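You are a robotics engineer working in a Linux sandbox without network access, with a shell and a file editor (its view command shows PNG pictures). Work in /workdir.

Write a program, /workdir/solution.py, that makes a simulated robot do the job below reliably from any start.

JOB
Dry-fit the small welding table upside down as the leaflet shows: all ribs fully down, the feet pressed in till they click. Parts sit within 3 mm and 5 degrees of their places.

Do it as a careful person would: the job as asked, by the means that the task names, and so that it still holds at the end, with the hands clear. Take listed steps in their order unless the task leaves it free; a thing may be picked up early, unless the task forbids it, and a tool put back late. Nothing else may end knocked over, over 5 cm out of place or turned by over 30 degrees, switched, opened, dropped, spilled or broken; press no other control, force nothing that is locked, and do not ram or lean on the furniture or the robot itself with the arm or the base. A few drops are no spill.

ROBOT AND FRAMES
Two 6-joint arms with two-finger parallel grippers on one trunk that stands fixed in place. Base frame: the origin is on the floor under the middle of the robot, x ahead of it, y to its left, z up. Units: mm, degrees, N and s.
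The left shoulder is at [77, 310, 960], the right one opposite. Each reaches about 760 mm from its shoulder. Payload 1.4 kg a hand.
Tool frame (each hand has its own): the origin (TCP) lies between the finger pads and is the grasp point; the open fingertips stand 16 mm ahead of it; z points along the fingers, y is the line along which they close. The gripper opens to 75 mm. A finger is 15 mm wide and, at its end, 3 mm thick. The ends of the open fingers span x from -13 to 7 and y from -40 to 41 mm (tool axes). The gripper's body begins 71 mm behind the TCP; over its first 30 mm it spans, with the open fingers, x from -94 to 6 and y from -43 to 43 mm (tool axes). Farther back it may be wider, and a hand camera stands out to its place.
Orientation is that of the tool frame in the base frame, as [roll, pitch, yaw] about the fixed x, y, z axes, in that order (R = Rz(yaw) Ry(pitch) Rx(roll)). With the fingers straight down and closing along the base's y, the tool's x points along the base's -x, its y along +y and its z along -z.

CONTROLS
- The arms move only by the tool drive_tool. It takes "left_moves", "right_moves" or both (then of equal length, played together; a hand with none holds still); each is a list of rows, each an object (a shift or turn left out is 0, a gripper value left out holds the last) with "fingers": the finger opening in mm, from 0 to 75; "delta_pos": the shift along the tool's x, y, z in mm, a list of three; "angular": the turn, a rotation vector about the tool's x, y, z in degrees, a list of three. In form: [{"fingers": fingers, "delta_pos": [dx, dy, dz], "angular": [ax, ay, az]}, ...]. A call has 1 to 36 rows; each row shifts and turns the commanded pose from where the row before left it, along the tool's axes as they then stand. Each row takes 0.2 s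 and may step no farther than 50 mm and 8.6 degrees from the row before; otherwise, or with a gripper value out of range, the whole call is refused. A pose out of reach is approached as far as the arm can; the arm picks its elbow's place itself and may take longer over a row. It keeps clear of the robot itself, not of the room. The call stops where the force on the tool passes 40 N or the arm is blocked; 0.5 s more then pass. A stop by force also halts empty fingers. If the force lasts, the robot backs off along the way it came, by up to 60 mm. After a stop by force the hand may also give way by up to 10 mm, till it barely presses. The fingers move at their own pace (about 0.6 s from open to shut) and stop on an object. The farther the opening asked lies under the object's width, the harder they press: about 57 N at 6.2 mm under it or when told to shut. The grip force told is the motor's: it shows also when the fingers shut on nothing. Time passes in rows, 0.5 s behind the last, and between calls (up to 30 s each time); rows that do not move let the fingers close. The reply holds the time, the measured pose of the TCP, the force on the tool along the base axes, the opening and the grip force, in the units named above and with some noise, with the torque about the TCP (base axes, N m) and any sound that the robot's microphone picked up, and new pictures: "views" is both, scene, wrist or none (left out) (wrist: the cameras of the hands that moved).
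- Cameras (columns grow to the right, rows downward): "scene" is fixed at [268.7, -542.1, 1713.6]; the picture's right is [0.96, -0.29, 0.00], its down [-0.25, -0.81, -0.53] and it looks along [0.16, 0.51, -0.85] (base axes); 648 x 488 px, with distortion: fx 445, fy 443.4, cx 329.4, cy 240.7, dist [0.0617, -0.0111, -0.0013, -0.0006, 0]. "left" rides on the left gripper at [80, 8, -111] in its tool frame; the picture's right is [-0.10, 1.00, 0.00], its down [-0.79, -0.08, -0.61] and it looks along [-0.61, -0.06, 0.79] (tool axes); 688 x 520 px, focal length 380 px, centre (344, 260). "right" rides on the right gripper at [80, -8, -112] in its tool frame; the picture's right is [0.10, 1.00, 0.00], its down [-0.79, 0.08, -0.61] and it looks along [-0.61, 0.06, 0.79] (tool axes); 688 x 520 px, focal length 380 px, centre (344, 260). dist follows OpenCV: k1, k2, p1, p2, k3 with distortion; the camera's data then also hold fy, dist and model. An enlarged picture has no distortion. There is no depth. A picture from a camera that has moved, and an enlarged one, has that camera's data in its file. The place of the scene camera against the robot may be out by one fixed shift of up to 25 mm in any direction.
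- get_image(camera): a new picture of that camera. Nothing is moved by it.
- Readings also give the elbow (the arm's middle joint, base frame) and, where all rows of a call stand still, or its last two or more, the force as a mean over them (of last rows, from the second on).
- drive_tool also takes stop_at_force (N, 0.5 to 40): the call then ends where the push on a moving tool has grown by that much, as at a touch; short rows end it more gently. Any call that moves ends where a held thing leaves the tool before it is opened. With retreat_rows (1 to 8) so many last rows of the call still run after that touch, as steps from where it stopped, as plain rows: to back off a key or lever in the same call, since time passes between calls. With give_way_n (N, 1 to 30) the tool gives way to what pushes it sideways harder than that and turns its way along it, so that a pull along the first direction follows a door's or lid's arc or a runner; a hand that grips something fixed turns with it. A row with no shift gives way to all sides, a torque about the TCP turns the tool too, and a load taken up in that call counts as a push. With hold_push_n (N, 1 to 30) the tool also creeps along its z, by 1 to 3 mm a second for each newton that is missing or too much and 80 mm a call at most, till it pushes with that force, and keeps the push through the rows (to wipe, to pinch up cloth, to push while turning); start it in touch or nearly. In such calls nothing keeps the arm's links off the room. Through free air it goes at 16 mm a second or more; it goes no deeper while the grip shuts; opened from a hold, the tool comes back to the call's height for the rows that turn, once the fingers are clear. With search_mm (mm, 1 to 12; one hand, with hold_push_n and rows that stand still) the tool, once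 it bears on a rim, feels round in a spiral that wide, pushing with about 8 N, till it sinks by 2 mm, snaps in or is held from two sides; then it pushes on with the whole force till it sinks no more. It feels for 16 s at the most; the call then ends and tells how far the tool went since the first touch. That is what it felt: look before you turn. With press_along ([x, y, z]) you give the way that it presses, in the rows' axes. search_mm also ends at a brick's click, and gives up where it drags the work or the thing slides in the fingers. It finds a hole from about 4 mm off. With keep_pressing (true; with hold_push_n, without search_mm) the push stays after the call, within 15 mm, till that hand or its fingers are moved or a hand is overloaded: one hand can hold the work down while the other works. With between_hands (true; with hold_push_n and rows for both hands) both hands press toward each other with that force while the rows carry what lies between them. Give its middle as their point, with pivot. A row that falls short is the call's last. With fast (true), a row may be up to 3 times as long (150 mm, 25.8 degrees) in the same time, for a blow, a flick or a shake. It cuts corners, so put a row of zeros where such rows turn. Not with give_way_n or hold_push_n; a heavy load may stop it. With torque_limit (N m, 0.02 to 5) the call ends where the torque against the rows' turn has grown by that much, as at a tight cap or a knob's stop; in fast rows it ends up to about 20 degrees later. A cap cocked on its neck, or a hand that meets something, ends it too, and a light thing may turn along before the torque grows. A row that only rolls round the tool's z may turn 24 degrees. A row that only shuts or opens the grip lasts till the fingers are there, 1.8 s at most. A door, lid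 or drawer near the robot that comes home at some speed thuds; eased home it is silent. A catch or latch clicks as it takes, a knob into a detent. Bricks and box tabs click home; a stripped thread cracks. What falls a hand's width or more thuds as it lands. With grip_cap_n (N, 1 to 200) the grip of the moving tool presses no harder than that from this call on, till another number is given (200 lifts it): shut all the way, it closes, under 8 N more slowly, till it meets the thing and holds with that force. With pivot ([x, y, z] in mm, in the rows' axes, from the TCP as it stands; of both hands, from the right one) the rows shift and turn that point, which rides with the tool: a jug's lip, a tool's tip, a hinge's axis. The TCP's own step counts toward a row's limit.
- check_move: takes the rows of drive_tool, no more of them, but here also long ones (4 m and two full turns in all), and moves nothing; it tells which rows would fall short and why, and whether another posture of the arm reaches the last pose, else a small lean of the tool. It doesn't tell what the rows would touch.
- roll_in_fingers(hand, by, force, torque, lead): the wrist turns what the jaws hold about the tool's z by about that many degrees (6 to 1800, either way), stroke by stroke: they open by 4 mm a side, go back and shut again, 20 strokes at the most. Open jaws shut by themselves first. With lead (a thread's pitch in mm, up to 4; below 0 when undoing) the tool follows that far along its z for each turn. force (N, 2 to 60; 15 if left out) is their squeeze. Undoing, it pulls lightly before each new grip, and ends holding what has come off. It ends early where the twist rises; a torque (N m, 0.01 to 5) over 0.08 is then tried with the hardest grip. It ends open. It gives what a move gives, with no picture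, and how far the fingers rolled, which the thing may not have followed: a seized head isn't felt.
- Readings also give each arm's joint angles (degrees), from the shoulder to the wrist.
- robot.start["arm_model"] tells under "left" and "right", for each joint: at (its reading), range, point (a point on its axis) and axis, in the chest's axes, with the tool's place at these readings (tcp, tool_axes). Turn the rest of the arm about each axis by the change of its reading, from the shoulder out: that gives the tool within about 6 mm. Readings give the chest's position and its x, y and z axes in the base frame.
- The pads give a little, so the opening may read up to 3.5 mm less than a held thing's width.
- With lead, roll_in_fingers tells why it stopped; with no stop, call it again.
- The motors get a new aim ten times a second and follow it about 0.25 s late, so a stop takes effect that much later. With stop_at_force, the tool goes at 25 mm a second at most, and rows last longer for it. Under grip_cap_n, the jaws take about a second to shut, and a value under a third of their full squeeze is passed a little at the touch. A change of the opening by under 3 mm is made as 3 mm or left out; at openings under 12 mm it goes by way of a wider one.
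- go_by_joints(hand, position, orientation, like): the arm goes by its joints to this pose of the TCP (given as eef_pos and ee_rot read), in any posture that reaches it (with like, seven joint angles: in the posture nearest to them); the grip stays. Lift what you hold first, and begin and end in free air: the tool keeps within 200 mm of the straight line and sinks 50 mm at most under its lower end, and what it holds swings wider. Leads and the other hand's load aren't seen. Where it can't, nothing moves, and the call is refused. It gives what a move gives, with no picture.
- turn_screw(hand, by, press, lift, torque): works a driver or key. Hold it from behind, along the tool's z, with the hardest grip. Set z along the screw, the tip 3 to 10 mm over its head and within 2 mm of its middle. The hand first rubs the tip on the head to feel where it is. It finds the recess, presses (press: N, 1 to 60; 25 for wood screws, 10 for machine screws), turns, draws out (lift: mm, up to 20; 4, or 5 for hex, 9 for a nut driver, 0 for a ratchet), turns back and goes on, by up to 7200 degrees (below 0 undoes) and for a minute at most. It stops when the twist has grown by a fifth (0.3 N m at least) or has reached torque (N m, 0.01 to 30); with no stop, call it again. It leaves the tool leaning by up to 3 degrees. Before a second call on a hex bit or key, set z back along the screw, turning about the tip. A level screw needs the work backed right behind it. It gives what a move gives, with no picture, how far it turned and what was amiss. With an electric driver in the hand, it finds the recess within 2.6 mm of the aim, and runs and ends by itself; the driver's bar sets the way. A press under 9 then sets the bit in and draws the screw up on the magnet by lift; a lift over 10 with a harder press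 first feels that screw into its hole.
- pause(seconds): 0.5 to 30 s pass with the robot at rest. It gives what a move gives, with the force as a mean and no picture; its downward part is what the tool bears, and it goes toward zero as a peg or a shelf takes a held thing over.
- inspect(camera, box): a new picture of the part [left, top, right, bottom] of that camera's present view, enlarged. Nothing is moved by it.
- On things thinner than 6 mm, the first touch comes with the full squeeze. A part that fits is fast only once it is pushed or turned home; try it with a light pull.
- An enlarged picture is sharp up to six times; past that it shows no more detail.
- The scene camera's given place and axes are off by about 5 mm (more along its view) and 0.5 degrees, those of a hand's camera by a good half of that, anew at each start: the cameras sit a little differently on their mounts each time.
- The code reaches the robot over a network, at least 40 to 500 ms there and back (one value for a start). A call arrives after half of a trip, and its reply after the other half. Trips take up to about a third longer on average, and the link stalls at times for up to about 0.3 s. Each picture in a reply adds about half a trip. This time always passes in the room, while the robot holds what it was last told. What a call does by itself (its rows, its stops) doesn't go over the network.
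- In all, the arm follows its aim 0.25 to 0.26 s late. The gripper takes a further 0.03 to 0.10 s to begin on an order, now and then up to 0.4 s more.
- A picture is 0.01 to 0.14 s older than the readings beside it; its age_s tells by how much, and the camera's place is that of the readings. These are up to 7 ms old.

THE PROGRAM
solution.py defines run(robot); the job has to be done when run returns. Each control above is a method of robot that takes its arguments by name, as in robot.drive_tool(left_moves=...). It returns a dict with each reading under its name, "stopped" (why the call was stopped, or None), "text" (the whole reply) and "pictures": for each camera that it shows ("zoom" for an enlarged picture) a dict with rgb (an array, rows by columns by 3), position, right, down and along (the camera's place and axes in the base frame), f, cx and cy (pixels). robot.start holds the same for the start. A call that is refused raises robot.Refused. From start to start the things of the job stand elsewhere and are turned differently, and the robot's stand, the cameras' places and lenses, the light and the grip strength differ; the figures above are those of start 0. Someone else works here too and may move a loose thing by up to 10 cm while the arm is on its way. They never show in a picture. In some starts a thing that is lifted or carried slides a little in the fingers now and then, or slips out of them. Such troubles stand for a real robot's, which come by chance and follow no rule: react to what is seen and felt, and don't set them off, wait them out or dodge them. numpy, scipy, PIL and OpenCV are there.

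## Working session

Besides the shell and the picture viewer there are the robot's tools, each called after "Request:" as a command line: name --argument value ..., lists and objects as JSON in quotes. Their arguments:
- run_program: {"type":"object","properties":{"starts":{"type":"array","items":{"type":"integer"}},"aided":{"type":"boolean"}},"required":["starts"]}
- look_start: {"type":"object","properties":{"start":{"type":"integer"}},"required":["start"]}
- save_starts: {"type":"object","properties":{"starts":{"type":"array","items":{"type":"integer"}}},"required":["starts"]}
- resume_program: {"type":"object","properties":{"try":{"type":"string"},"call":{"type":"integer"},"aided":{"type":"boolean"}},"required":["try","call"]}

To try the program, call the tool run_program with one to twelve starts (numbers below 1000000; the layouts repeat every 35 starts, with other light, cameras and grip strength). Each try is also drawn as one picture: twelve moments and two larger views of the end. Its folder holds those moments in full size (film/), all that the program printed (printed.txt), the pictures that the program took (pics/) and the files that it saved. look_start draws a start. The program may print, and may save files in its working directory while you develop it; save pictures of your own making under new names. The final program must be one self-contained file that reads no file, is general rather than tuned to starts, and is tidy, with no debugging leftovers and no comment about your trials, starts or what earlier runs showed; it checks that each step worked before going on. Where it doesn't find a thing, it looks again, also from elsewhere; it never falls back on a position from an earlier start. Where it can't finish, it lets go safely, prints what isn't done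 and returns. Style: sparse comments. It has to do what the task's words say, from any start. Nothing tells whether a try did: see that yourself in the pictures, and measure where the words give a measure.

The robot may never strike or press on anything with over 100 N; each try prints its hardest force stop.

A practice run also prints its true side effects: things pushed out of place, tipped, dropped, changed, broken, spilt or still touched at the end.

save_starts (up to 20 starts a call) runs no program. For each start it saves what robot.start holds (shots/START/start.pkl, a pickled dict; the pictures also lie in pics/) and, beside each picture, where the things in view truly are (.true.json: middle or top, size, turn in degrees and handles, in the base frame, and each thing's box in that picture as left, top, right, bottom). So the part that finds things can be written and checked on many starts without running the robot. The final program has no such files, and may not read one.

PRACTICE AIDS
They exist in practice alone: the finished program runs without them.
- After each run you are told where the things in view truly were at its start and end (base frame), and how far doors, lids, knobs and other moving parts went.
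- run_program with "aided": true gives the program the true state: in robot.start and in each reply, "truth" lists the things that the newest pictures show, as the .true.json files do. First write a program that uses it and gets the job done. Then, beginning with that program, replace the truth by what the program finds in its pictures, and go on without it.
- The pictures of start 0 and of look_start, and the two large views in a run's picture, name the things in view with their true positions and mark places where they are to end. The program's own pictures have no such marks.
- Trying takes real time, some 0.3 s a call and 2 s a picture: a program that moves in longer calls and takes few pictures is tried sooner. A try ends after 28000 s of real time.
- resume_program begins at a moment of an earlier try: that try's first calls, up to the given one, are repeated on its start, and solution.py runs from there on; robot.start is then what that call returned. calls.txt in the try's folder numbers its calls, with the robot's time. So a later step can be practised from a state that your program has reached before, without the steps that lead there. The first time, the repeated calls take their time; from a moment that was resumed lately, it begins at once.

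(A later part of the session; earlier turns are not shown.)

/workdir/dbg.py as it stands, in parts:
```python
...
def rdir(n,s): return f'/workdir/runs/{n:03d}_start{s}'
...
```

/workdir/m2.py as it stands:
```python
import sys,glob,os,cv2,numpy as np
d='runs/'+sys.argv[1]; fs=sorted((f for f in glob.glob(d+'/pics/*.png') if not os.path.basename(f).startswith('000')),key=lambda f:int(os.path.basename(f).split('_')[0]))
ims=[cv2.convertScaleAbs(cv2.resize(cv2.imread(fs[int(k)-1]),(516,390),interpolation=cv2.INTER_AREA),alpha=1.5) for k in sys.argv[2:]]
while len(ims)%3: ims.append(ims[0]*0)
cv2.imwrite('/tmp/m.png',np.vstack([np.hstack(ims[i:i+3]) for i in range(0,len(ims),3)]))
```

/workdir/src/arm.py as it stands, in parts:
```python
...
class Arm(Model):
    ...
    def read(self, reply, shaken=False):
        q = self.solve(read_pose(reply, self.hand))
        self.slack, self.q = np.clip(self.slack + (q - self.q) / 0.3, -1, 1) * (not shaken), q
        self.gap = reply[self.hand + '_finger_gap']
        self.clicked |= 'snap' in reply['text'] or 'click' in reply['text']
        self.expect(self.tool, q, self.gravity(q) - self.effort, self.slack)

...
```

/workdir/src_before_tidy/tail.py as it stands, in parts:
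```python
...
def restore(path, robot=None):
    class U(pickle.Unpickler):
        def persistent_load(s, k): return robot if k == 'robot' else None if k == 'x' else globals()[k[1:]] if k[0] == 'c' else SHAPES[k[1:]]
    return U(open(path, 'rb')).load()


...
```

Request:
run_program --starts '[89,90,91,92,93,94,95,96,97,98,111,99]' --aided true

```text
start 89: the program ran to its end; ended at 2293 s after 831 calls; force stops 0; side effects: none; picture: runs/043_start89/film.png
truly, at the start (base frame, mm): slotted table plate middle [478.0, -110.0, 743.0], turned 176.0 degrees; long tabbed rib middle [421.0, 297.0, 773.0], turned 8.0 degrees; long tabbed rib middle [426.0, 262.0, 773.0], turned 8.0 degrees; long tabbed rib middle [431.0, 226.0, 773.0], turned 8.0 degrees; long tabbed rib middle [436.0, 190.0, 773.0], turned 8.0 degrees; short cross rib middle [499.0, -256.0, 770.0], turned -2.0 degrees; short cross rib middle [498.0, -292.0, 770.0], turned -2.0 degrees; short cross rib middle [497.0, -328.0, 770.0], turned -2.0 degrees; short cross rib middle [496.0, -364.0, 770.0], turned -2.0 degrees; short cross rib middle [495.0, -400.0, 770.0], turned -2.0 degrees; short cross rib middle [494.0, -436.0, 770.0], turned -2.0 degrees; square tube leg middle [474.0, 364.0, 800.0], turned 120.0 degrees; square tube leg middle [560.0, 387.0, 800.0], turned 53.0 degrees; square tube leg middle [624.0, 104.0, 800.0], turned 1.0 degrees; square tube leg middle [483.0, 97.0, 800.0], turned -106.0 degrees; push-in foot middle [283.0, -59.0, 752.0], turned -175.0 degrees
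truly, at the end (base frame, mm): slotted table plate middle [377.0, -50.0, 743.0], turned 175.0 degrees; long tabbed rib middle [384.0, 35.0, 765.0], turned -5.0 degrees; long tabbed rib middle [381.0, -1.0, 765.0], turned -5.0 degrees; long tabbed rib middle [373.0, -99.0, 765.0], turned -5.0 degrees; long tabbed rib middle [370.0, -135.0, 765.0], turned -5.0 degrees; short cross rib middle [344.0, -47.0, 768.0], turned 85.0 degrees; short cross rib middle [410.0, -52.0, 768.0], turned 85.0 degrees; short cross rib middle [512.0, -61.0, 768.0], turned 86.0 degrees; short cross rib middle [476.0, -58.0, 768.0], turned 85.0 degrees; short cross rib middle [278.0, -42.0, 768.0], turned 85.0 degrees; short cross rib middle [243.0, -39.0, 768.0], turned 85.0 degrees; square tube leg middle [265.0, 26.0, 806.0], turned -95.0 degrees; square tube leg middle [488.0, -127.0, 806.0], turned -5.0 degrees; square tube leg middle [255.0, -107.0, 806.0], turned -5.0 degrees; square tube leg middle [499.0, 7.0, 806.0], turned -95.0 degrees; push-in foot middle [488.0, -127.0, 866.0], turned -4.0 degrees
The table is dry-fitted.

start 90: the program ran to its end; ended at 2491 s after 956 calls; force stops 0; side effects: none; picture: runs/043_start90/film.png
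truly, at the start (base frame, mm): slotted table plate middle [472.0, -63.0, 743.0], turned 93.0 degrees; long tabbed rib middle [480.0, 244.0, 773.0], turned -1.0 degrees; long tabbed rib middle [479.0, 208.0, 773.0], turned -1.0 degrees; long tabbed rib middle [478.0, 172.0, 773.0], turned -1.0 degrees; long tabbed rib middle [478.0, 136.0, 773.0], turned -1.0 degrees; short cross rib middle [499.0, -311.0, 770.0], turned 0.0 degrees; short cross rib middle [499.0, -347.0, 770.0], turned 0.0 degrees; short cross rib middle [499.0, -383.0, 770.0], turned 0.0 degrees; short cross rib middle [498.0, -419.0, 770.0], turned 0.0 degrees; short cross rib middle [498.0, -455.0, 770.0], turned 0.0 degrees; short cross rib middle [498.0, -491.0, 770.0], turned 0.0 degrees; square tube leg middle [559.0, 306.0, 800.0], turned -58.0 degrees; square tube leg middle [630.0, 340.0, 800.0], turned -74.0 degrees; square tube leg middle [296.0, 216.0, 800.0], turned 68.0 degrees; square tube leg middle [533.0, 424.0, 800.0], turned -15.0 degrees; push-in foot middle [378.0, -272.0, 752.0], turned -125.0 degrees
truly, at the end (base frame, mm): slotted table plate middle [468.0, -62.0, 743.0], turned 93.0 degrees; long tabbed rib middle [418.0, -65.0, 765.0], turned -87.0 degrees; long tabbed rib middle [383.0, -66.0, 765.0], turned -87.0 degrees; long tabbed rib middle [517.0, -60.0, 765.0], turned -87.0 degrees; long tabbed rib middle [553.0, -58.0, 765.0], turned -87.0 degrees; short cross rib middle [489.0, -239.0, 742.0], turned 4.0 degrees; short cross rib middle [469.0, -95.0, 768.0], turned 3.0 degrees; short cross rib middle [466.0, -29.0, 768.0], turned 3.0 degrees; short cross rib middle [474.0, -197.0, 768.0], turned 3.0 degrees; short cross rib middle [472.0, -161.0, 768.0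], turned 3.0 degrees; short cross rib middle [463.0, 37.0, 768.0], turned 3.0 degrees; square tube leg middle [559.0, 306.0, 800.0], turned -58.0 degrees; square tube leg middle [630.0, 340.0, 800.0], turned -74.0 degrees; square tube leg middle [533.0, 424.0, 800.0], turned -15.0 degrees; push-in foot middle [376.0, -274.0, 752.0], turned -132.0 degrees; push-in foot middle [513.0, -281.0, 752.0], turned 1.0 degrees
                  ~~^~~
ZeroDivisionError: division by zero

start 91: the program ran to its end; ended at 1935 s after 792 calls; force stops 0; side effects: none; picture: runs/043_start91/film.png
truly, at the start (base frame, mm): slotted table plate middle [464.0, -67.0, 743.0], turned 3.0 degrees; long tabbed rib middle [432.0, 210.0, 773.0], turned -13.0 degrees; long tabbed rib middle [423.0, 175.0, 773.0], turned -13.0 degrees; long tabbed rib middle [415.0, 140.0, 773.0], turned -13.0 degrees; long tabbed rib middle [407.0, 105.0, 773.0], turned -13.0 degrees; short cross rib middle [529.0, -290.0, 770.0], turned 7.0 degrees; short cross rib middle [534.0, -326.0, 770.0], turned 7.0 degrees; short cross rib middle [538.0, -361.0, 770.0], turned 7.0 degrees; short cross rib middle [543.0, -397.0, 770.0], turned 7.0 degrees; short cross rib middle [547.0, -433.0, 770.0], turned 7.0 degrees; short cross rib middle [552.0, -469.0, 770.0], turned 7.0 degrees; square tube leg middle [469.0, 286.0, 800.0], turned 20.0 degrees; square tube leg middle [537.0, 443.0, 800.0], turned 3.0 degrees; square tube leg middle [593.0, 414.0, 800.0], turned -54.0 degrees; square tube leg middle [291.0, 363.0, 800.0], turned -45.0 degrees; push-in foot middle [527.0, -213.0, 752.0], turned -8.0 degrees
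truly, at the end (base frame, mm): slotted table plate middle [381.0, -38.0, 743.0], turned -12.0 degrees; long tabbed rib middle [399.0, 45.0, 765.0], turned -12.0 degrees; long tabbed rib middle [391.0, 10.0, 765.0], turned -12.0 degrees; long tabbed rib middle [370.0, -90.0, 765.0], turned -12.0 degrees; long tabbed rib middle [373.0, -81.0, 769.0], turned -12.0 degrees; short cross rib middle [529.0, -290.0, 770.0], turned 7.0 degrees; short cross rib middle [534.0, -326.0, 770.0], turned 7.0 degrees; short cross rib middle [538.0, -361.0, 770.0], turned 7.0 degrees; short cross rib middle [543.0, -397.0, 770.0], turned 7.0 degrees; short cross rib middle [547.0, -433.0, 770.0], turned 7.0 degrees; short cross rib middle [552.0, -469.0, 770.0], turned 7.0 degrees; square tube leg middle [287.0, -259.0, 800.0], turned 61.0 degrees; square tube leg middle [537.0, 443.0, 800.0], turned 3.0 degrees; square tube leg middle [593.0, 414.0, 800.0], turned -54.0 degrees; square tube leg middle [291.0, 363.0, 800.0], turned -45.0 degrees; push-in foot middle [527.0, -213.0, 752.0], turned -8.0 degrees
                  ~~^~~
ZeroDivisionError: division by zero

start 92: the program ran to its end; ended at 1781 s after 679 calls; force stops 0; side effects: none; picture: runs/043_start92/film.png
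truly, at the start (base frame, mm): slotted table plate middle [457.0, -70.0, 743.0], turned -159.0 degrees; long tabbed rib middle [454.0, 265.0, 773.0], turned -2.0 degrees; long tabbed rib middle [453.0, 229.0, 773.0], turned -2.0 degrees; long tabbed rib middle [452.0, 193.0, 773.0], turned -2.0 degrees; long tabbed rib middle [451.0, 157.0, 773.0], turned -2.0 degrees; short cross rib middle [571.0, -277.0, 770.0], turned 3.0 degrees; short cross rib middle [573.0, -313.0, 770.0], turned 3.0 degrees; short cross rib middle [574.0, -349.0, 770.0], turned 3.0 degrees; short cross rib middle [576.0, -385.0, 770.0], turned 3.0 degrees; short cross rib middle [578.0, -421.0, 770.0], turned 3.0 degrees; short cross rib middle [580.0, -457.0, 770.0], turned 3.0 degrees; square tube leg middle [452.0, 323.0, 800.0], turned -110.0 degrees; square tube leg middle [347.0, 388.0, 800.0], turned 98.0 degrees; square tube leg middle [265.0, 204.0, 800.0], turned 122.0 degrees; square tube leg middle [653.0, 271.0, 800.0], turned 132.0 degrees; push-in foot middle [323.0, -375.0, 752.0], turned 121.0 degrees
truly, at the end (base frame, mm): slotted table plate middle [379.0, -44.0, 743.0], turned -174.0 degrees; long tabbed rib middle [369.0, 40.0, 765.0], turned 6.0 degrees; long tabbed rib middle [384.0, -94.0, 765.0], turned 6.0 degrees; long tabbed rib middle [373.0, 4.0, 765.0], turned 6.0 degrees; long tabbed rib middle [388.0, -129.0, 765.0], turned 6.0 degrees; short cross rib middle [346.0, -48.0, 768.0], turned 96.0 degrees; short cross rib middle [412.0, -41.0, 768.0], turned 96.0 degrees; short cross rib middle [513.0, -30.0, 768.0], turned 96.0 degrees; short cross rib middle [477.0, -34.0, 768.0], turned 96.0 degrees; short cross rib middle [280.0, -56.0, 768.0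], turned 96.0 degrees; short cross rib middle [245.0, -60.0, 768.0], turned 96.0 degrees; square tube leg middle [488.0, 35.0, 806.0], turned -84.0 degrees; square tube leg middle [270.0, -125.0, 806.0], turned 6.0 degrees; square tube leg middle [502.0, -99.0, 806.0], turned 96.0 degrees; square tube leg middle [255.0, 9.0, 806.0], turned 96.0 degrees; push-in foot middle [255.0, 9.0, 866.0], turned -84.0 degrees
The table is dry-fitted.

start 93: the program ran to its end; ended at 2982 s after 957 calls; force stops 0; side effects: st long2 is still touched; picture: runs/043_start93/film.png
truly, at the start (base frame, mm): slotted table plate middle [465.0, -52.0, 743.0], turned 179.0 degrees; long tabbed rib middle [376.0, 247.0, 773.0], turned 5.0 degrees; long tabbed rib middle [379.0, 211.0, 773.0], turned 5.0 degrees; long tabbed rib middle [382.0, 175.0, 773.0], turned 5.0 degrees; long tabbed rib middle [385.0, 139.0, 773.0], turned 5.0 degrees; short cross rib middle [504.0, -234.0, 770.0], turned 28.0 degrees; short cross rib middle [521.0, -265.0, 770.0], turned 28.0 degrees; short cross rib middle [538.0, -297.0, 770.0], turned 28.0 degrees; short cross rib middle [555.0, -329.0, 770.0], turned 28.0 degrees; short cross rib middle [572.0, -360.0, 770.0], turned 28.0 degrees; short cross rib middle [590.0, -392.0, 770.0], turned 28.0 degrees; square tube leg middle [506.0, 347.0, 800.0], turned 113.0 degrees; square tube leg middle [567.0, 333.0, 800.0], turned -61.0 degrees; square tube leg middle [616.0, 181.0, 800.0], turned -60.0 degrees; square tube leg middle [337.0, 494.0, 800.0], turned -54.0 degrees; push-in foot middle [419.0, -520.0, 752.0], turned -115.0 degrees
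truly, at the end (base frame, mm): slotted table plate middle [353.0, 14.0, 743.0], turned 171.0 degrees; long tabbed rib middle [367.0, 98.0, 765.0], turned -9.0 degrees; long tabbed rib middle [404.0, 390.0, 765.0], turned 30.0 degrees; long tabbed rib middle [367.0, 64.0, 776.0], turned -9.0 degrees; long tabbed rib middle [369.0, 70.0, 748.0], turned -9.0 degrees; short cross rib middle [504.0, -234.0, 770.0], turned 28.0 degrees; short cross rib middle [521.0, -265.0, 770.0], turned 28.0 degrees; short cross rib middle [538.0, -297.0, 770.0], turned 28.0 degrees; short cross rib middle [555.0, -329.0, 770.0], turned 28.0 degrees; short cross rib middle [572.0, -360.0, 770.0], turned 28.0 degrees; short cross rib middle [590.0, -392.0, 770.0], turned 28.0 degrees; square tube leg middle [300.0, -290.0, 800.0], turned -179.0 degrees; square tube leg middle [567.0, 333.0, 800.0], turned -61.0 degrees; square tube leg middle [616.0, 181.0, 800.0], turned -60.0 degrees; square tube leg middle [337.0, 494.0, 800.0], turned -54.0 degrees; push-in foot middle [304.0, -201.0, 752.0], turned 37.0 degrees
                  ~~^~~
ZeroDivisionError: division by zero

start 94: the program ran to its end; ended at 2725 s after 894 calls; force stops 0; side effects: none; picture: runs/043_start94/film.png
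truly, at the start (base frame, mm): slotted table plate middle [450.0, -74.0, 743.0], turned -91.0 degrees; long tabbed rib middle [476.0, 227.0, 773.0], turned 2.0 degrees; long tabbed rib middle [477.0, 191.0, 773.0], turned 2.0 degrees; long tabbed rib middle [478.0, 155.0, 773.0], turned 2.0 degrees; long tabbed rib middle [480.0, 119.0, 773.0], turned 2.0 degrees; short cross rib middle [515.0, -299.0, 770.0], turned 21.0 degrees; short cross rib middle [528.0, -333.0, 770.0], turned 21.0 degrees; short cross rib middle [541.0, -366.0, 770.0], turned 21.0 degrees; short cross rib middle [554.0, -400.0, 770.0], turned 21.0 degrees; short cross rib middle [567.0, -433.0, 770.0], turned 21.0 degrees; short cross rib middle [579.0, -467.0, 770.0], turned 21.0 degrees; square tube leg middle [295.0, 372.0, 800.0], turned 132.0 degrees; square tube leg middle [495.0, 290.0, 800.0], turned 73.0 degrees; square tube leg middle [622.0, 355.0, 800.0], turned -107.0 degrees; square tube leg middle [659.0, 240.0, 800.0], turned -111.0 degrees; push-in foot middle [372.0, -374.0, 752.0], turned -126.0 degrees
truly, at the end (base frame, mm): slotted table plate middle [448.0, -74.0, 743.0], turned -91.0 degrees; long tabbed rib middle [363.0, -72.0, 765.0], turned -91.0 degrees; long tabbed rib middle [399.0, -73.0, 765.0], turned -91.0 degrees; long tabbed rib middle [497.0, -75.0, 765.0], turned -91.0 degrees; long tabbed rib middle [533.0, -76.0, 765.0], turned 89.0 degrees; short cross rib middle [448.0, -41.0, 768.0], turned -1.0 degrees; short cross rib middle [447.0, -107.0, 768.0], turned -1.0 degrees; short cross rib middle [451.0, 61.0, 768.0], turned -1.0 degrees; short cross rib middle [450.0, 25.0, 768.0], turned -1.0 degrees; short cross rib middle [445.0, -173.0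, 768.0], turned -1.0 degrees; short cross rib middle [444.0, -209.0, 768.0], turned -1.0 degrees; square tube leg middle [512.0, -193.0, 806.0], turned 179.0 degrees; square tube leg middle [518.0, 41.0, 806.0], turned 89.0 degrees; square tube leg middle [383.0, 44.0, 806.0], turned -91.0 degrees; square tube leg middle [378.0, -190.0, 806.0], turned 179.0 degrees; push-in foot middle [383.0, 44.0, 866.0], turned -1.0 degrees
The table is dry-fitted.

start 95: the program ran to its end; ended at 2292 s after 727 calls; force stops 0; side effects: none; picture: runs/043_start95/film.png
truly, at the start (base frame, mm): slotted table plate middle [396.0, 1.0, 743.0], turned -10.0 degrees; long tabbed rib middle [437.0, 278.0, 773.0], turned -6.0 degrees; long tabbed rib middle [434.0, 242.0, 773.0], turned -6.0 degrees; long tabbed rib middle [430.0, 207.0, 773.0], turned -6.0 degrees; long tabbed rib middle [426.0, 171.0, 773.0], turned -6.0 degrees; short cross rib middle [488.0, -256.0, 770.0], turned -6.0 degrees; short cross rib middle [484.0, -292.0, 770.0], turned -6.0 degrees; short cross rib middle [481.0, -328.0, 770.0], turned -6.0 degrees; short cross rib middle [477.0, -364.0, 770.0], turned -6.0 degrees; short cross rib middle [474.0, -400.0, 770.0], turned -6.0 degrees; short cross rib middle [470.0, -436.0, 770.0], turned -6.0 degrees; square tube leg middle [336.0, 386.0, 800.0], turned 89.0 degrees; square tube leg middle [252.0, 397.0, 800.0], turned 62.0 degrees; square tube leg middle [436.0, 402.0, 800.0], turned -97.0 degrees; square tube leg middle [230.0, 310.0, 800.0], turned 15.0 degrees; push-in foot middle [284.0, -533.0, 752.0], turned -20.0 degrees
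truly, at the end (base frame, mm): slotted table plate middle [394.0, 3.0, 743.0], turned -9.0 degrees; long tabbed rib middle [408.0, 86.0, 765.0], turned -9.0 degrees; long tabbed rib middle [402.0, 51.0, 765.0], turned -9.0 degrees; long tabbed rib middle [386.0, -46.0, 765.0], turned -9.0 degrees; long tabbed rib middle [380.0, -82.0, 765.0], turned -9.0 degrees; short cross rib middle [492.0, -14.0, 768.0], turned 81.0 degrees; short cross rib middle [528.0, -20.0, 768.0], turned 81.0 degrees; short cross rib middle [427.0, -3.0, 768.0], turned 81.0 degrees; short cross rib middle [362.0, 7.0, 768.0], turned 81.0 degrees; short cross rib middle [297.0, 18.0, 768.0], turned 81.0 degrees; short cross rib middle [261.0, 24.0, 768.0], turned 81.0 degrees; square tube leg middle [499.0, -83.0, 806.0], turned -9.0 degrees; square tube leg middle [290.0, 88.0, 806.0], turned -9.0 degrees; square tube leg middle [521.0, 49.0, 806.0], turned -99.0 degrees; square tube leg middle [268.0, -45.0, 806.0], turned -99.0 degrees; push-in foot middle [499.0, -83.0, 866.0], turned 81.0 degrees
The table is dry-fitted.

start 96: the program ran to its end; ended at 2105 s after 757 calls; force stops 0; side effects: none; picture: runs/043_start96/film.png
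truly, at the start (base frame, mm): slotted table plate middle [414.0, -66.0, 743.0], turned -86.0 degrees; long tabbed rib middle [410.0, 243.0, 773.0], turned 0.0 degrees; long tabbed rib middle [410.0, 207.0, 773.0], turned 0.0 degrees; long tabbed rib middle [410.0, 171.0, 773.0], turned 0.0 degrees; long tabbed rib middle [410.0, 135.0, 773.0], turned 0.0 degrees; short cross rib middle [474.0, -286.0, 770.0], turned 20.0 degrees; short cross rib middle [486.0, -320.0, 770.0], turned 20.0 degrees; short cross rib middle [499.0, -353.0, 770.0], turned 20.0 degrees; short cross rib middle [511.0, -387.0, 770.0], turned 20.0 degrees; short cross rib middle [523.0, -421.0, 770.0], turned 20.0 degrees; short cross rib middle [536.0, -455.0, 770.0], turned 20.0 degrees; square tube leg middle [212.0, 99.0, 800.0], turned -154.0 degrees; square tube leg middle [410.0, 301.0, 800.0], turned 10.0 degrees; square tube leg middle [569.0, 102.0, 800.0], turned 179.0 degrees; square tube leg middle [230.0, 336.0, 800.0], turned 121.0 degrees; push-in foot middle [232.0, -126.0, 752.0], turned 153.0 degrees
truly, at the end (base frame, mm): slotted table plate middle [411.0, -66.0, 743.0], turned -85.0 degrees; long tabbed rib middle [362.0, -70.0, 765.0], turned -85.0 degrees; long tabbed rib middle [326.0, -73.0, 765.0], turned -85.0 degrees; long tabbed rib middle [496.0, -59.0, 765.0], turned -85.0 degrees; long tabbed rib middle [460.0, -62.0, 765.0], turned -85.0 degrees; short cross rib middle [414.0, -99.0, 768.0], turned 5.0 degrees; short cross rib middle [408.0, -33.0, 768.0], turned 5.0 degrees; short cross rib middle [422.0, -201.0, 768.0], turned 5.0 degrees; short cross rib middle [419.0, -165.0, 768.0], turned 5.0 degrees; short cross rib middle [402.0, 32.0,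 768.0], turned 5.0 degrees; short cross rib middle [399.0, 69.0, 768.0], turned 5.0 degrees; square tube leg middle [488.0, -177.0, 806.0], turned 95.0 degrees; square tube leg middle [468.0, 56.0, 806.0], turned 94.0 degrees; square tube leg middle [355.0, -188.0, 806.0], turned 95.0 degrees; square tube leg middle [334.0, 45.0, 806.0], turned -175.0 degrees; push-in foot middle [334.0, 45.0, 866.0], turned -175.0 degrees
The table is dry-fitted.

start 97: the program ran to its end; ended at 4598 s after 1539 calls; force stops 0; side effects: st foot2 is still touched; picture: runs/043_start97/film.png
truly, at the start (base frame, mm): slotted table plate middle [462.0, -38.0, 743.0], turned -89.0 degrees; long tabbed rib middle [411.0, 269.0, 773.0], turned 10.0 degrees; long tabbed rib middle [417.0, 233.0, 773.0], turned 10.0 degrees; long tabbed rib middle [424.0, 198.0, 773.0], turned 10.0 degrees; long tabbed rib middle [430.0, 162.0, 773.0], turned 10.0 degrees; short cross rib middle [508.0, -262.0, 770.0], turned 25.0 degrees; short cross rib middle [523.0, -295.0, 770.0], turned 25.0 degrees; short cross rib middle [539.0, -328.0, 770.0], turned 25.0 degrees; short cross rib middle [554.0, -360.0, 770.0], turned 25.0 degrees; short cross rib middle [570.0, -393.0, 770.0], turned 25.0 degrees; short cross rib middle [585.0, -425.0, 770.0], turned 25.0 degrees; square tube leg middle [362.0, 336.0, 800.0], turned -28.0 degrees; square tube leg middle [371.0, 417.0, 800.0], turned -63.0 degrees; square tube leg middle [654.0, 325.0, 800.0], turned -36.0 degrees; square tube leg middle [558.0, 415.0, 800.0], turned 136.0 degrees; push-in foot middle [328.0, -303.0, 752.0], turned -98.0 degrees
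truly, at the end (base frame, mm): slotted table plate middle [457.0, -40.0, 743.0], turned -89.0 degrees; long tabbed rib middle [408.0, -41.0, 765.0], turned -89.0 degrees; long tabbed rib middle [372.0, -41.0, 765.0], turned -89.0 degrees; long tabbed rib middle [506.0, -39.0, 765.0], turned -89.0 degrees; long tabbed rib middle [542.0, -38.0, 765.0], turned 91.0 degrees; short cross rib middle [456.0, -7.0, 768.0], turned 1.0 degrees; short cross rib middle [457.0, -73.0, 768.0], turned 1.0 degrees; short cross rib middle [454.0, 96.0, 768.0], turned 1.0 degrees; short cross rib middle [455.0, 60.0, 768.0], turned 1.0 degrees; short cross rib middle [459.0, -139.0, 768.0], turned 1.0 degrees; short cross rib middle [460.0, -175.0, 768.0], turned 1.0 degrees; square tube leg middle [388.0, 77.0, 806.0], turned 1.0 degrees; square tube leg middle [526.0, -156.0, 806.0], turned -89.0 degrees; square tube leg middle [392.0, -158.0, 806.0], turned -89.0 degrees; square tube leg middle [521.0, 79.0, 806.0], turned 91.0 degrees; push-in foot middle [387.0, 79.0, 873.0], turned -89.0 degrees
                  ~~^~~
ZeroDivisionError: division by zero

start 98: the program ran to its end; ended at 2797 s after 908 calls; force stops 0; side effects: none; picture: runs/043_start98/film.png
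truly, at the start (base frame, mm): slotted table plate middle [543.0, 16.0, 743.0], turned -91.0 degrees; long tabbed rib middle [507.0, 327.0, 773.0], turned 7.0 degrees; long tabbed rib middle [512.0, 291.0, 773.0], turned 7.0 degrees; long tabbed rib middle [516.0, 255.0, 773.0], turned 7.0 degrees; long tabbed rib middle [520.0, 220.0, 773.0], turned 7.0 degrees; short cross rib middle [526.0, -187.0, 770.0], turned 0.0 degrees; short cross rib middle [526.0, -223.0, 770.0], turned 0.0 degrees; short cross rib middle [526.0, -259.0, 770.0], turned 0.0 degrees; short cross rib middle [526.0, -295.0, 770.0], turned 0.0 degrees; short cross rib middle [526.0, -331.0, 770.0], turned 0.0 degrees; short cross rib middle [526.0, -367.0, 770.0], turned 0.0 degrees; square tube leg middle [336.0, 125.0, 800.0], turned 92.0 degrees; square tube leg middle [509.0, 387.0, 800.0], turned 162.0 degrees; square tube leg middle [645.0, 459.0, 800.0], turned 167.0 degrees; square tube leg middle [489.0, 462.0, 800.0], turned -66.0 degrees; push-in foot middle [412.0, -406.0, 752.0], turned 130.0 degrees
truly, at the end (base frame, mm): slotted table plate middle [414.0, 2.0, 743.0], turned -74.0 degrees; long tabbed rib middle [496.0, 25.0, 765.0], turned -74.0 degrees; long tabbed rib middle [461.0, 15.0, 765.0], turned -74.0 degrees; long tabbed rib middle [367.0, -11.0, 765.0], turned -75.0 degrees; long tabbed rib middle [332.0, -21.0, 765.0], turned -74.0 degrees; short cross rib middle [378.0, 132.0, 768.0], turned 15.0 degrees; short cross rib middle [387.0, 98.0, 768.0], turned 16.0 degrees; short cross rib middle [440.0, -93.0, 768.0], turned 16.0 degrees; short cross rib middle [423.0, -30.0, 768.0], turned 16.0 degrees; short cross rib middle [405.0, 34.0, 768.0], turned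 16.0 degrees; short cross rib middle [450.0, -128.0, 768.0], turned 16.0 degrees; square tube leg middle [447.0, 133.0, 806.0], turned 106.0 degrees; square tube leg middle [510.0, -93.0, 806.0], turned 15.0 degrees; square tube leg middle [317.0, 97.0, 806.0], turned 106.0 degrees; square tube leg middle [381.0, -129.0, 806.0], turned -165.0 degrees; push-in foot middle [447.0, 133.0, 866.0], turned 106.0 degrees
The table is dry-fitted.

start 111: the program ran to its end; ended at 2451 s after 784 calls; force stops 0; side effects: none; picture: runs/043_start111/film.png
truly, at the start (base frame, mm): slotted table plate middle [567.0, 2.0, 743.0], turned -94.0 degrees; long tabbed rib middle [547.0, 316.0, 773.0], turned -2.0 degrees; long tabbed rib middle [546.0, 281.0, 773.0], turned -2.0 degrees; long tabbed rib middle [545.0, 245.0, 773.0], turned -2.0 degrees; long tabbed rib middle [544.0, 209.0, 773.0], turned -2.0 degrees; short cross rib middle [551.0, -197.0, 770.0], turned 3.0 degrees; short cross rib middle [553.0, -233.0, 770.0], turned 3.0 degrees; short cross rib middle [555.0, -269.0, 770.0], turned 3.0 degrees; short cross rib middle [557.0, -305.0, 770.0], turned 3.0 degrees; short cross rib middle [558.0, -341.0, 770.0], turned 3.0 degrees; short cross rib middle [560.0, -377.0, 770.0], turned 3.0 degrees; square tube leg middle [399.0, 98.0, 800.0], turned -36.0 degrees; square tube leg middle [533.0, 371.0, 800.0], turned -53.0 degrees; square tube leg middle [502.0, 558.0, 800.0], turned -23.0 degrees; square tube leg middle [790.0, 236.0, 800.0], turned -150.0 degrees; push-in foot middle [510.0, -487.0, 752.0], turned -57.0 degrees
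truly, at the end (base frame, mm): slotted table plate middle [440.0, -5.0, 743.0], turned -79.0 degrees; long tabbed rib middle [357.0, -21.0, 765.0], turned -79.0 degrees; long tabbed rib middle [392.0, -14.0, 765.0], turned -79.0 degrees; long tabbed rib middle [524.0, 11.0, 765.0], turned -79.0 degrees; long tabbed rib middle [488.0, 4.0, 765.0], turned -79.0 degrees; short cross rib middle [434.0, 27.0, 768.0], turned 11.0 degrees; short cross rib middle [458.0, -102.0, 768.0], turned 11.0 degrees; short cross rib middle [421.0, 92.0, 768.0], turned 11.0 degrees; short cross rib middle [465.0, -138.0, 768.0], turned 11.0 degrees; short cross rib middle [415.0, 128.0, 768.0], turned 11.0 degrees; short cross rib middle [446.0, -38.0, 768.0], turned 11.0 degrees; square tube leg middle [485.0, 122.0, 806.0], turned 11.0 degrees; square tube leg middle [527.0, -108.0, 806.0], turned -169.0 degrees; square tube leg middle [396.0, -132.0, 806.0], turned -169.0 degrees; square tube leg middle [352.0, 97.0, 806.0], turned -169.0 degrees; push-in foot middle [485.0, 122.0, 866.0], turned 11.0 degrees
The table is dry-fitted.

start 99: the program ran to its end; ended at 4048 s after 1330 calls; force stops 0; side effects: st long0 is still touched; picture: runs/043_start99/film.png
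truly, at the start (base frame, mm): slotted table plate middle [483.0, -3.0, 743.0], turned -82.0 degrees; long tabbed rib middle [374.0, 328.0, 773.0], turned 8.0 degrees; long tabbed rib middle [379.0, 292.0, 773.0], turned 8.0 degrees; long tabbed rib middle [384.0, 257.0, 773.0], turned 8.0 degrees; long tabbed rib middle [389.0, 221.0, 773.0], turned 8.0 degrees; short cross rib middle [525.0, -235.0, 770.0], turned -12.0 degrees; short cross rib middle [517.0, -271.0, 770.0], turned -12.0 degrees; short cross rib middle [510.0, -306.0, 770.0], turned -12.0 degrees; short cross rib middle [503.0, -341.0, 770.0], turned -12.0 degrees; short cross rib middle [495.0, -376.0, 770.0], turned -12.0 degrees; short cross rib middle [488.0, -411.0, 770.0], turned -12.0 degrees; square tube leg middle [452.0, 405.0, 800.0], turned 7.0 degrees; square tube leg middle [365.0, 474.0, 800.0], turned 82.0 degrees; square tube leg middle [552.0, 393.0, 800.0], turned 90.0 degrees; square tube leg middle [531.0, 472.0, 800.0], turned -87.0 degrees; push-in foot middle [277.0, -23.0, 752.0], turned -163.0 degrees
truly, at the end (base frame, mm): slotted table plate middle [484.0, -3.0, 743.0], turned -83.0 degrees; long tabbed rib middle [565.0, 3.0, 782.0], turned 97.0 degrees; long tabbed rib middle [529.0, 3.0, 765.0], turned -83.0 degrees; long tabbed rib middle [560.0, 2.0, 753.0], turned -82.0 degrees; long tabbed rib middle [593.0, 11.0, 747.0], turned -83.0 degrees; short cross rib middle [525.0, -235.0, 770.0], turned -12.0 degrees; short cross rib middle [517.0, -271.0, 770.0], turned -12.0 degrees; short cross rib middle [510.0, -306.0, 770.0], turned -12.0 degrees; short cross rib middle [503.0, -341.0, 770.0], turned -12.0 degrees; short cross rib middle [495.0, -376.0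, 770.0], turned -12.0 degrees; short cross rib middle [488.0, -411.0, 770.0], turned -12.0 degrees; square tube leg middle [289.0, -294.0, 800.0], turned -29.0 degrees; square tube leg middle [552.0, 393.0, 800.0], turned 90.0 degrees; square tube leg middle [531.0, 472.0, 800.0], turned -87.0 degrees; push-in foot middle [277.0, -23.0, 752.0], turned -163.0 degrees; push-in foot middle [312.0, -240.0, 752.0], turned -160.0 degrees
                  ~~^~~
ZeroDivisionError: division by zero
```

```bash
cd /workdir; for s in 89 90 91 92 93 94 95 96 97 98 111 99; do W=650 ./R 43 $s; done
```

```text
== 89 ins 18
H 
80 F-flipped 0,0,0 
242 F-cross 406,-55,817 L@insert S(254 0.89 0|405,-53,768|0) 
405 F-cross 237,-43,842 L@insert S(222 0.91 0|237,-43,769|0) !480:Snaga leg stands on its open R13 H 
735 F-foot 445,-224,943 L@insert S(-5 0.57 0|247,-110,867|179) S(78 0.77 0|495,-377,763|88) R15 H 
== 90 ins 9
H 
75 F-flip 0,0,0 S(27 0.66 0|644,-55,775|89) S(-31 0.55 0|392,64,841|3) !102:a part was not found  S(3 0.93 0|618,354,800|179) 
262 F-cross 482,-124,871 L@insert S(250 0.89 0|490,-229,742|90) S(70 0.83 2|515,-270,752|2) !428:a part or its place is out o S(8 0.66 0|154,-413,800|178) !476:a part or its place is out o S(11 0.95 0|616,356,800|179) !524:a part or its place is out o S(-4 0.96 0|519,437,800|0) !572:a part or its place is out o S(8 0.65 0|155,-412,800|179) !620:a part or its place is out o S(-21 0.85 0|548,322,801|0) !668:a part or its place is out o S(-4 0.91 0|519,438,799|0) !716:a part or its place is out o S(11 0.95 0|520,437,800|179) !764:a part or its place is out o S(3 0.96 0|618,355,801|179) !812:a part or its place is out o S(8 0.97 0|521,436,800|0) 
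== 91 ins 3
H 
80 F-flipped 0,0,0 
185 F-long 361,-109,859 L@insert S(-101 0.64 2|359,-93,762|3) S(-29 0.68 0|475,-377,764|1) !216:a part was not found  !264:the plate was not found []  S(52 0.75 0|359,-91,765|11) !312:a part or its place is out o !360:a part or its place is out o !408:a part or its place is out o !456:a part or its place is out o !504:a part or its place is out o !552:a part or its place is out o !600:a part or its place is out o !648:a part or its place is out o !696:a part or its place is out o !744:a part or its place is out o !792:a part or its place is out o 
== 92 ins 18
H 
78 F-flipped 0,0,0 !382:Snaga leg stands on its open R14 H 
== 93 ins 33
H 
80 F-flipped 0,0,0 
142 F-long 397,204,939 L@insert S(680 0.94 0|398,204,789|2) 
166 F-long 373,26,811 L@insert S(501 0.94 0|376,21,748|89) !250:Snaga part does not go in  !328:Snaga part does not go in  !408:Snaga part does not go in  R23 L@pick S(246 0.83 0|375,41,749|88) !508:Snaga part does not go in  !589:Snaga part does not go in  R25 L@pick S(-18 0.69 0|373,55,751|94) S(17 0.87 0|375,182,763|3) !629:a part was not found  S(-18 0.61 0|613,-352,772|7) S(40 0.65 0|343,482,797|0) S(20 0.64 0|425,-531,755|1) S(40 0.72 0|425,-531,755|1) S(35 0.69 0|377,-320,753|1) !765:Snaga part does not go in  
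781 F-long 393,156,843 L@insert S(71 0.64 0|387,170,770|1) S(545 0.87 0|390,170,774|0) !878:Snaga part does not go in  !957:Snaga part does not go in  
== 94 ins 19
H 
80 F-flipped 0,0,0 
217 F-cross 454,-44,840 L@insert S(272 0.92 0|459,-43,790|0) 
326 F-cross 502,-200,1003 L@insert S(473 0.90 0|469,-253,746|84) R20 H 
406 F-cross 512,-274,921 L@insert S(502 0.92 0|536,-331,788|0) !511:Snaga leg stands on its open R14 H 
712 F-foot 387,42,907 L@insert S(25 0.87 0|308,90,752|83) S(1 0.66 0|384,-191,882|3) !741:a part was not found  S(99 0.81 0|304,89,754|78) R19 H 
== 95 ins 18
H 
79 F-flipped 0,0,0 
294 F-cross 303,25,844 L@insert S(107 0.81 0|339,11,813|0) 
348 F-cross 510,-316,980 L@insert S(483 0.94 0|510,-361,789|0) !425:Snaga leg stands on its open R14 H 
521 F-leg 334,265,937 L@insert S(149 0.80 0|268,394,755|89) 
== 96 ins 18
H 
80 F-flipped 0,0,0 
141 F-long 428,161,950 L@insert S(222 0.72 0|414,226,789|2) 
246 F-cross 481,-318,804 L@pick S(319 0.82 0|480,-318,771|0) !400:Snaga leg stands on its open R13 H 
498 F-leg 350,-188,879 L@insert S(209 0.90 0|344,-253,783|118) !517:Snaga leg stands on its open R7 H 
== 97 ins 48
H 
80 F-flipped 0,0,0 
371 F-leg 488,198,961 L@insert S(2 0.84 0|384,-175,849|173) S(1 0.64 0|386,-166,852|176) !402:a part was not found  S(196 0.84 0|421,336,755|90) R7 H !539:Snaga leg stands on its open R13 H L@pick S(71 0.76 0|283,6,751|2) 
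746 F-foot 387,61,903 L@insert S(1 1.00 0|749,-27,752|86) S(2 1.00 0|307,-169,751|2) !775:a part was not found  S(-10 0.91 0|304,-167,752|3) !905:Snaga part does not go in  !996:Snaga part does not go in  !1086:Snaga part does not go in  !1177:Snaga part does not go in  !1267:Snaga part does not go in  !1357:Snaga part does not go in  !1448:Snaga part does not go in  !1539:Snaga part does not go in  
== 98 ins 19
H 
78 F-flipped 0,0,0 !81:the plate is not where it wa 
136 F-leg 387,117,878 L@bring_plate S(118 0.77 0|341,120,800|179) L@bring_plate S(82 0.82 0|426,-168,753|79) 
254 F-long 511,324,816 L@pick S(125 0.63 0|506,322,774|0) S(357 0.79 0|506,323,773|0) 
316 F-long 461,13,802 L@insert S(362 0.82 0|458,11,770|2) !567:Snaga leg stands on its open R7 H 
699 F-leg 631,451,852 L@insert S(165 0.94 0|644,454,801|179) 
== 111 ins 19
H 
79 F-flipped 0,0,0 
345 F-cross 456,-118,842 L@insert S(315 0.87 0|481,-177,756|48) !363:Snaga leg stands on its open R12 R9 H R72 H 
== 99 ins 48
H 
75 F-flip 0,0,0 S(163 0.90 0|273,-293,800|0) L@insert S(461 0.86 0|554,27,770|0) 
148 F-long 525,0,807 L@insert S(58 0.77 0|562,5,764|5) !247:Snaga part does not go in  !336:Snaga part does not go in  !418:Snaga part does not go in  !493:a part has left its place  S(6 0.65 0|548,4,754|78) S(4 0.62 0|215,-303,765|168) S(213 0.88 0|548,5,752|81) S(249 0.87 0|576,8,748|91) !649:Snaga part does not go in  !736:Snaga part does not go in  !822:Snaga part does not go in  !908:Snaga part does not go in  !994:Snaga part does not go in  !1080:Snaga part does not go in  !1166:Snaga part does not go in  L@insert S(0 0.00 0|382,-9,765|0) S(274 0.72 0|621,318,740|90) R32 H S(212 0.70 0|331,60,766|0) !1330:Snaga part does not go in  
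```

```bash
cd /workdir; grep -E "spot leg|SEEK|ends|TROUBLE|HOP (leg|foot)|FORCED|seen|offered" runs/043_start97/log.txt | awk '$1>340 && $1<910' | cut -c1-150; ls runs/043_start97/film | head -20
```

```text
357 1039 seen [0.1 -0.2 0.1 0.1 0.0 0.0]
362 1052 HOP leg left True 6.18 [382.6 404.4 861.1] [523.3 60.6 866.0] [-2.5 -30.0] 30.00 [0.0 0.0 0.0]
366 1068 spot leg 0.99 69.60 0.94 [1.4 1.7 -1.0 0.2 0.0 -0.1] #119 0.30
371 1086 FORCED leg [488.7 198.9 961.7]
374 1092 TROUBLE Lost leg insert
388 1138 SEEK leg 2.98 0.84 0 [384.0 -175.9 849.8] 173.15
402 1206 SEEK leg 1.54 0.64 0 [386.5 -166.0 852.1] 176.78
402 1206 TROUBLE Trouble('a part was not found') [<FrameSummary file solution.py, line 1983 in search>] 
450 1332 SEEK leg 196.73 0.84 0 [421.9 336.6 755.2] 90.11
450 1332 ends [0.0 0.6] [-9.7 2.5 0.0]
450 1332 HOP leg left False 7.52 [363.8 351.8 755.3] False [-0.0 61.9] 30.00 [0.0 0.0 0.0]
452 1369 spot leg 0.96 68.67 0.96 [-0.2 -1.0 -1.1 -0.2 0.0 -0.3] #154 0.00
464 1408 offered 0.97 74.38 [2.8 1.1 3.8 0.3 -0.5 -0.4] #157
479 1461 HOP leg left True 7.55 [572.6 393.6 860.2] [523.5 59.8 866.0] [-2.5 -30.0] 30.00 [0.0 0.0 0.0]
481 1468 spot leg 0.97 74.91 0.95 [1.7 1.4 -1.1 0.4 -0.1 -1.6] #160 0.30
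501 1525 seen [0.4 1.3 0.3 0.4 -0.1 0.2]
506 1538 HOP leg right True 4.65 [274.3 -388.2 860.2] [517.7 -174.3 866.0] [-1.7 -20.0] 30.00 [0.0 0.0 0.0]
510 1555 spot leg 0.99 85.61 0.99 [1.9 0.1 0.7 0.2 -0.5 0.2] #169 0.30
532 1621 seen [-0.2 -0.7 0.3 0.2 0.6 -0.3]
537 1634 HOP leg right True 5.97 [273.6 -259.2 859.8] [388.6 63.0 866.0] [-2.5 -30.0] 30.00 [0.0 0.0 0.0]
539 1644 spot leg 0.91 72.71 0.87 [1.5 -0.6 -0.6 -0.0 0.9 -2.8] #178 -0.10
539 1644 TROUBLE Snag('a leg stands on its open end') [<FrameSummary file solution.py, line 2138 in pick>] 
539 1644 HOP leg right False 13.17 [274.3 -259.3 739.4] False [-0.0 -107.3] 30.00 [0.0 0.0 0.0]
542 1658 spot leg 0.96 34.31 0.87 [1.3 0.4 1.1 -0.3 0.2 -2.4] #179 0.00
554 1702 offered 0.95 72.91 [0.3 2.0 -6.0 -0.4 -0.3 0.3] #182
570 1759 HOP leg left True 4.08 [306.6 315.8 858.6] [388.6 63.0 866.0] [-1.7 -20.0] 30.00 [0.0 0.0 0.0]
573 1768 spot leg 1.00 87.03 0.94 [-1.7 -0.1 -0.7 0.0 -0.2 -0.2] #185 0.30
595 1833 seen [-0.2 1.0 0.9 0.3 0.0 0.4]
600 1846 HOP leg left True 12.67 [662.8 300.9 859.5] [383.2 -171.3 866.0] [-3.8 -50.0] 30.00 [0.0 0.0 0.0]
602 1855 spot leg 0.99 41.55 0.96 [-0.4 1.4 -0.5 -0.7 -0.1 -1.2] #194 0.00
627 1930 seen [-0.1 -0.4 -0.3 0.3 0.8 -0.4]
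632 1942 HOP foot left True 7.14 [284.9 -65.2 765.0] [522.6 60.0 878.0] [-6.1 -35.0] 29.60 [0.0 0.0 0.0]
639 1967 TROUBLE Lost foot pick
652 2015 SEEK foot 71.69 0.76 0 [283.1 6.3 751.7] 2.01
652 2015 HOP foot left True 7.25 [282.5 6.3 763.8] [522.6 60.0 878.0] [-6.1 -35.0] 29.60 [0.0 0.0 0.0]
678 2114 seen [0.1 -0.0 1.4 -0.8 0.6 -0.4]
689 2136 HOP foot right True 5.22 [362.0 -480.1 766.0] [518.0 -174.0 878.0] [-4.0 -24.0] 29.60 [0.0 0.0 0.0]
713 2212 seen [-0.1 -1.9 1.7 0.3 -2.8 -0.3]
738 2263 HOP foot right True 7.03 [312.7 -314.1 765.3] [388.3 62.4 878.0] [-4.0 -24.0] 29.60 [0.0 0.0 0.0]
746 2296 FORCED foot [387.2 61.5 903.8]
749 2301 TROUBLE Lost foot insert
762 2346 SEEK foot 1.19 1.00 0 [749.9 -27.2 752.5] 86.72
775 2416 SEEK foot 2.22 1.00 0 [307.1 -169.4 751.4] 2.06
775 2416 TROUBLE Trouble('a part was not found') [<FrameSummary file solution.py, line 1983 in search>] 
823 2544 SEEK foot -10.10 0.91 0 [304.6 -167.8 752.2] 3.46
823 2544 HOP foot right True 7.45 [304.5 -168.6 764.1] [386.6 62.4 878.0] [-4.0 -24.0] 29.60 [0.0 0.0 0.0]
851 2658 seen [17.1 -5.8 30.7 -2.3 -4.7 -0.0]
867 2704 seen [17.2 -5.1 30.5 -1.9 -4.4 0.6]
888 2758 seen [18.4 -5.4 31.1 -1.5 -4.4 0.9]
904 2803 seen [17.8 -5.7 30.1 -1.8 -5.6 0.8]
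905 2806 TROUBLE Snag('a part does not go in') [<FrameSummary file solution.py, line 2237 in insert>] 
00_0s.png
01_87s.png
02_187s.png
03_395s.png
04_770s.png
05_1186s.png
06_1468s.png
07_2043s.png
08_2800s.png
09_3634s.png
10_4032s.png
11_4598s.png
```

```bash
cd /workdir; cat > pn.py <<'E'
from dbg import *
import sys
n,s=int(sys.argv[1]),int(sys.argv[2])
for c in sorted(int(os.path.basename(f)[:-4]) for f in glob.glob(rdir(n,s)+'/ck/*.pkl')):
    if int(sys.argv[3])<=c<=int(sys.argv[4]): print(c,restore(rdir(n,s)+f'/ck/{c}.pkl')[2],end=' | ')
print()
E
python pn.py 43 97 738 830; python pn.py 43 90 70 430;  python pn.py 43 93 160 260; python pn.py 43 91 170 320; python pn.py 43 99 100 260
```

```text
738 232 | 749 233 | 762 239 | 823 267 | 
75 27 | 88 33 | 150 61 | 178 70 | 203 79 | 228 88 | 254 97 | 265 98 | 278 104 | 292 110 | 319 119 | 347 128 | 374 137 | 399 146 | 428 155 | 
169 48 | 183 54 | 250 75 | 259 77 | 
178 58 | 188 59 | 202 65 | 312 115 | 
100 34 | 113 40 | 140 49 | 151 50 | 164 56 | 247 77 | 255 79 | 
```

```bash
cd /workdir; python m2.py 043_start97 234 235 236 237 238 239 240 242 244
```

```text
(no output)
```

View /tmp/m.png

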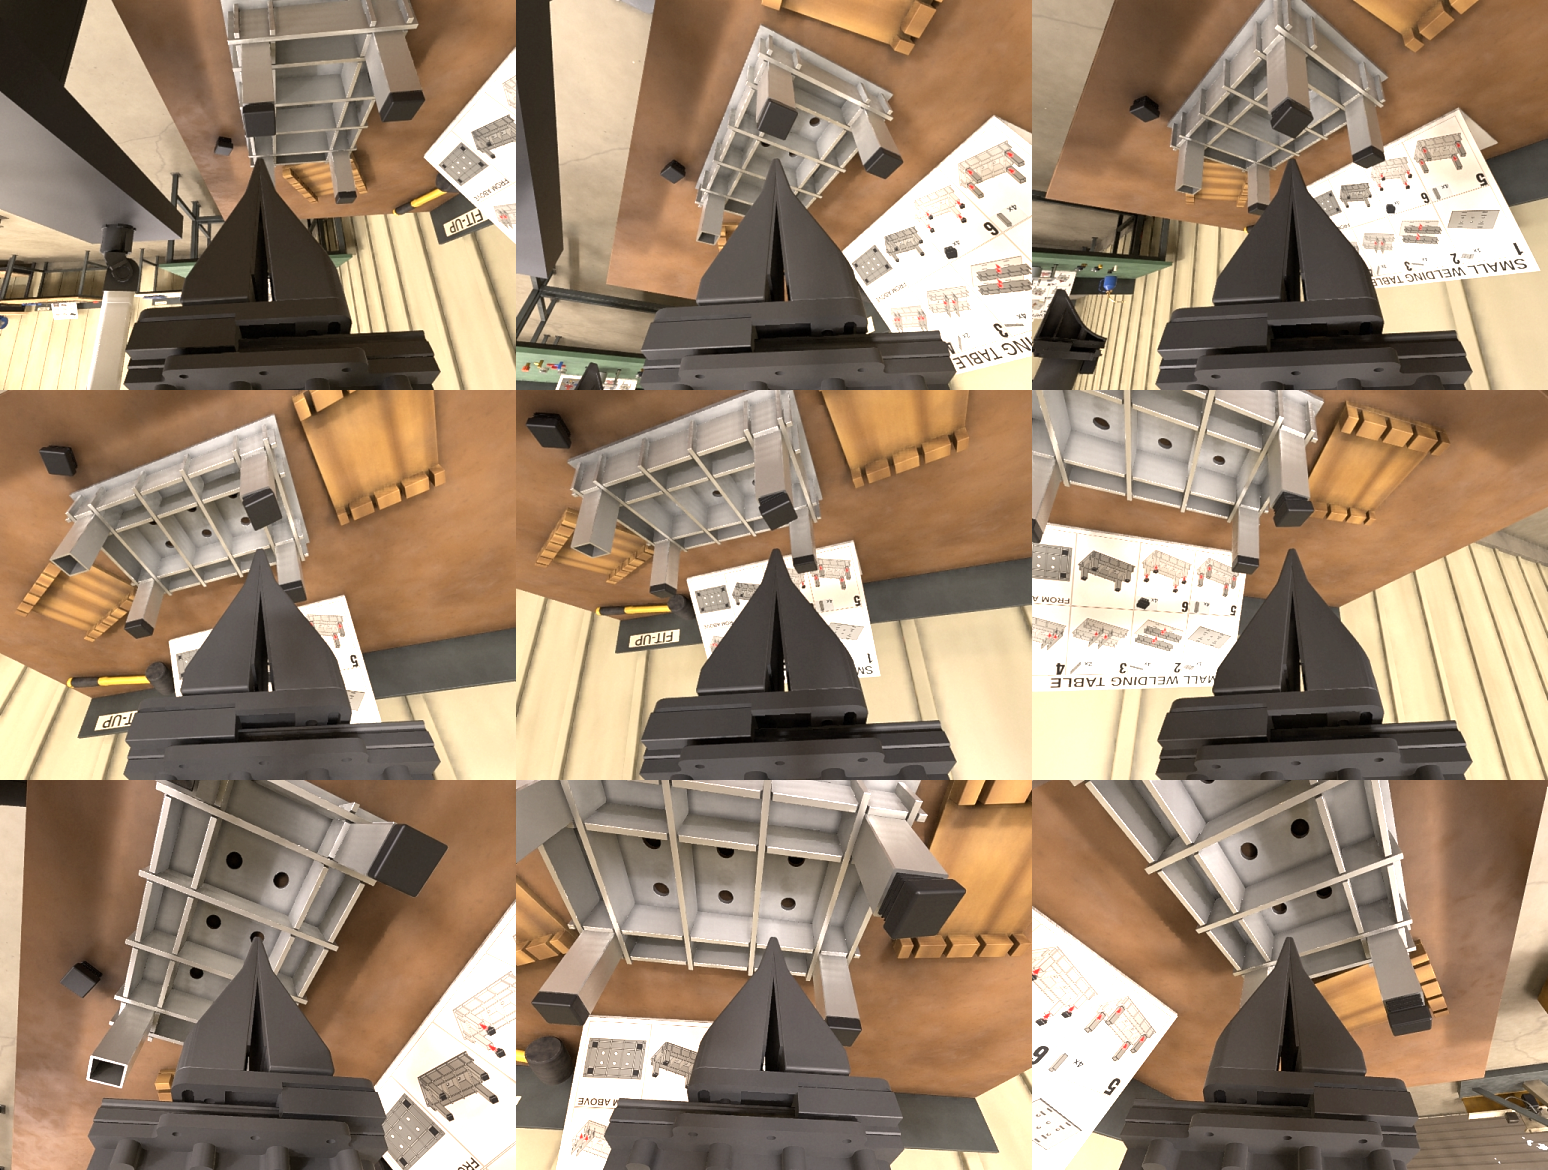

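```bash
cd /workdir; for r in $(seq 28 43); do d=$(ls -d runs/0${r}_* 2>/dev/null); [ -z "$d" ] && continue; n=0; ok=0; f=0; for x in $d; do n=$((n+1)); grep -q "dry-fitted" $x/printed.txt && ok=$((ok+1)); f=$((f+$(grep -c FORCED $x/log.txt))); done; echo "run $r n $n ok $ok forced $f"; done; cat > t81.py <<'E'
import glob,re
# natural losses and what was found
for f in sorted(glob.glob('runs/0[34]*/log.txt')):
    L=open(f).read().split('\n'); forced=-99; 
    for i,l in enumerate(L):
        w=l.split()
        if len(w)<4: continue
        if w[2] in('FORCED','DROP'): forced=int(w[0])
        if w[2]=='TROUBLE' and w[3]=='Lost' and int(w[0])-forced>6 and any('left the tool' in x for x in L[max(0,i-6):i]):
            s=next((x for x in L[i:] if ' SEEK ' in x),'')
            print(f[5:-8],w[0],w[4],w[5],' '.join(s.split()[4:]))
E
python t81.py | awk '{print}' | paste - - | column -t -s $'\t' | cut -c1-220
```

```text
run 28 n 8 ok 0 forced 0
run 29 n 4 ok 0 forced 0
run 30 n 1 ok 0 forced 0
run 31 n 1 ok 0 forced 0
run 32 n 1 ok 0 forced 0
run 33 n 1 ok 0 forced 0
run 34 n 10 ok 0 forced 0
run 35 n 12 ok 6 forced 38
run 36 n 12 ok 11 forced 0
run 37 n 12 ok 12 forced 0
run 38 n 12 ok 11 forced 0
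run 39 n 1 ok 0 forced 0
run 40 n 12 ok 11 forced 0
run 41 n 8 ok 0 forced 0
run 42 n 12 ok 0 forced 25
run 43 n 12 ok 7 forced 38bash: column: command not found
```

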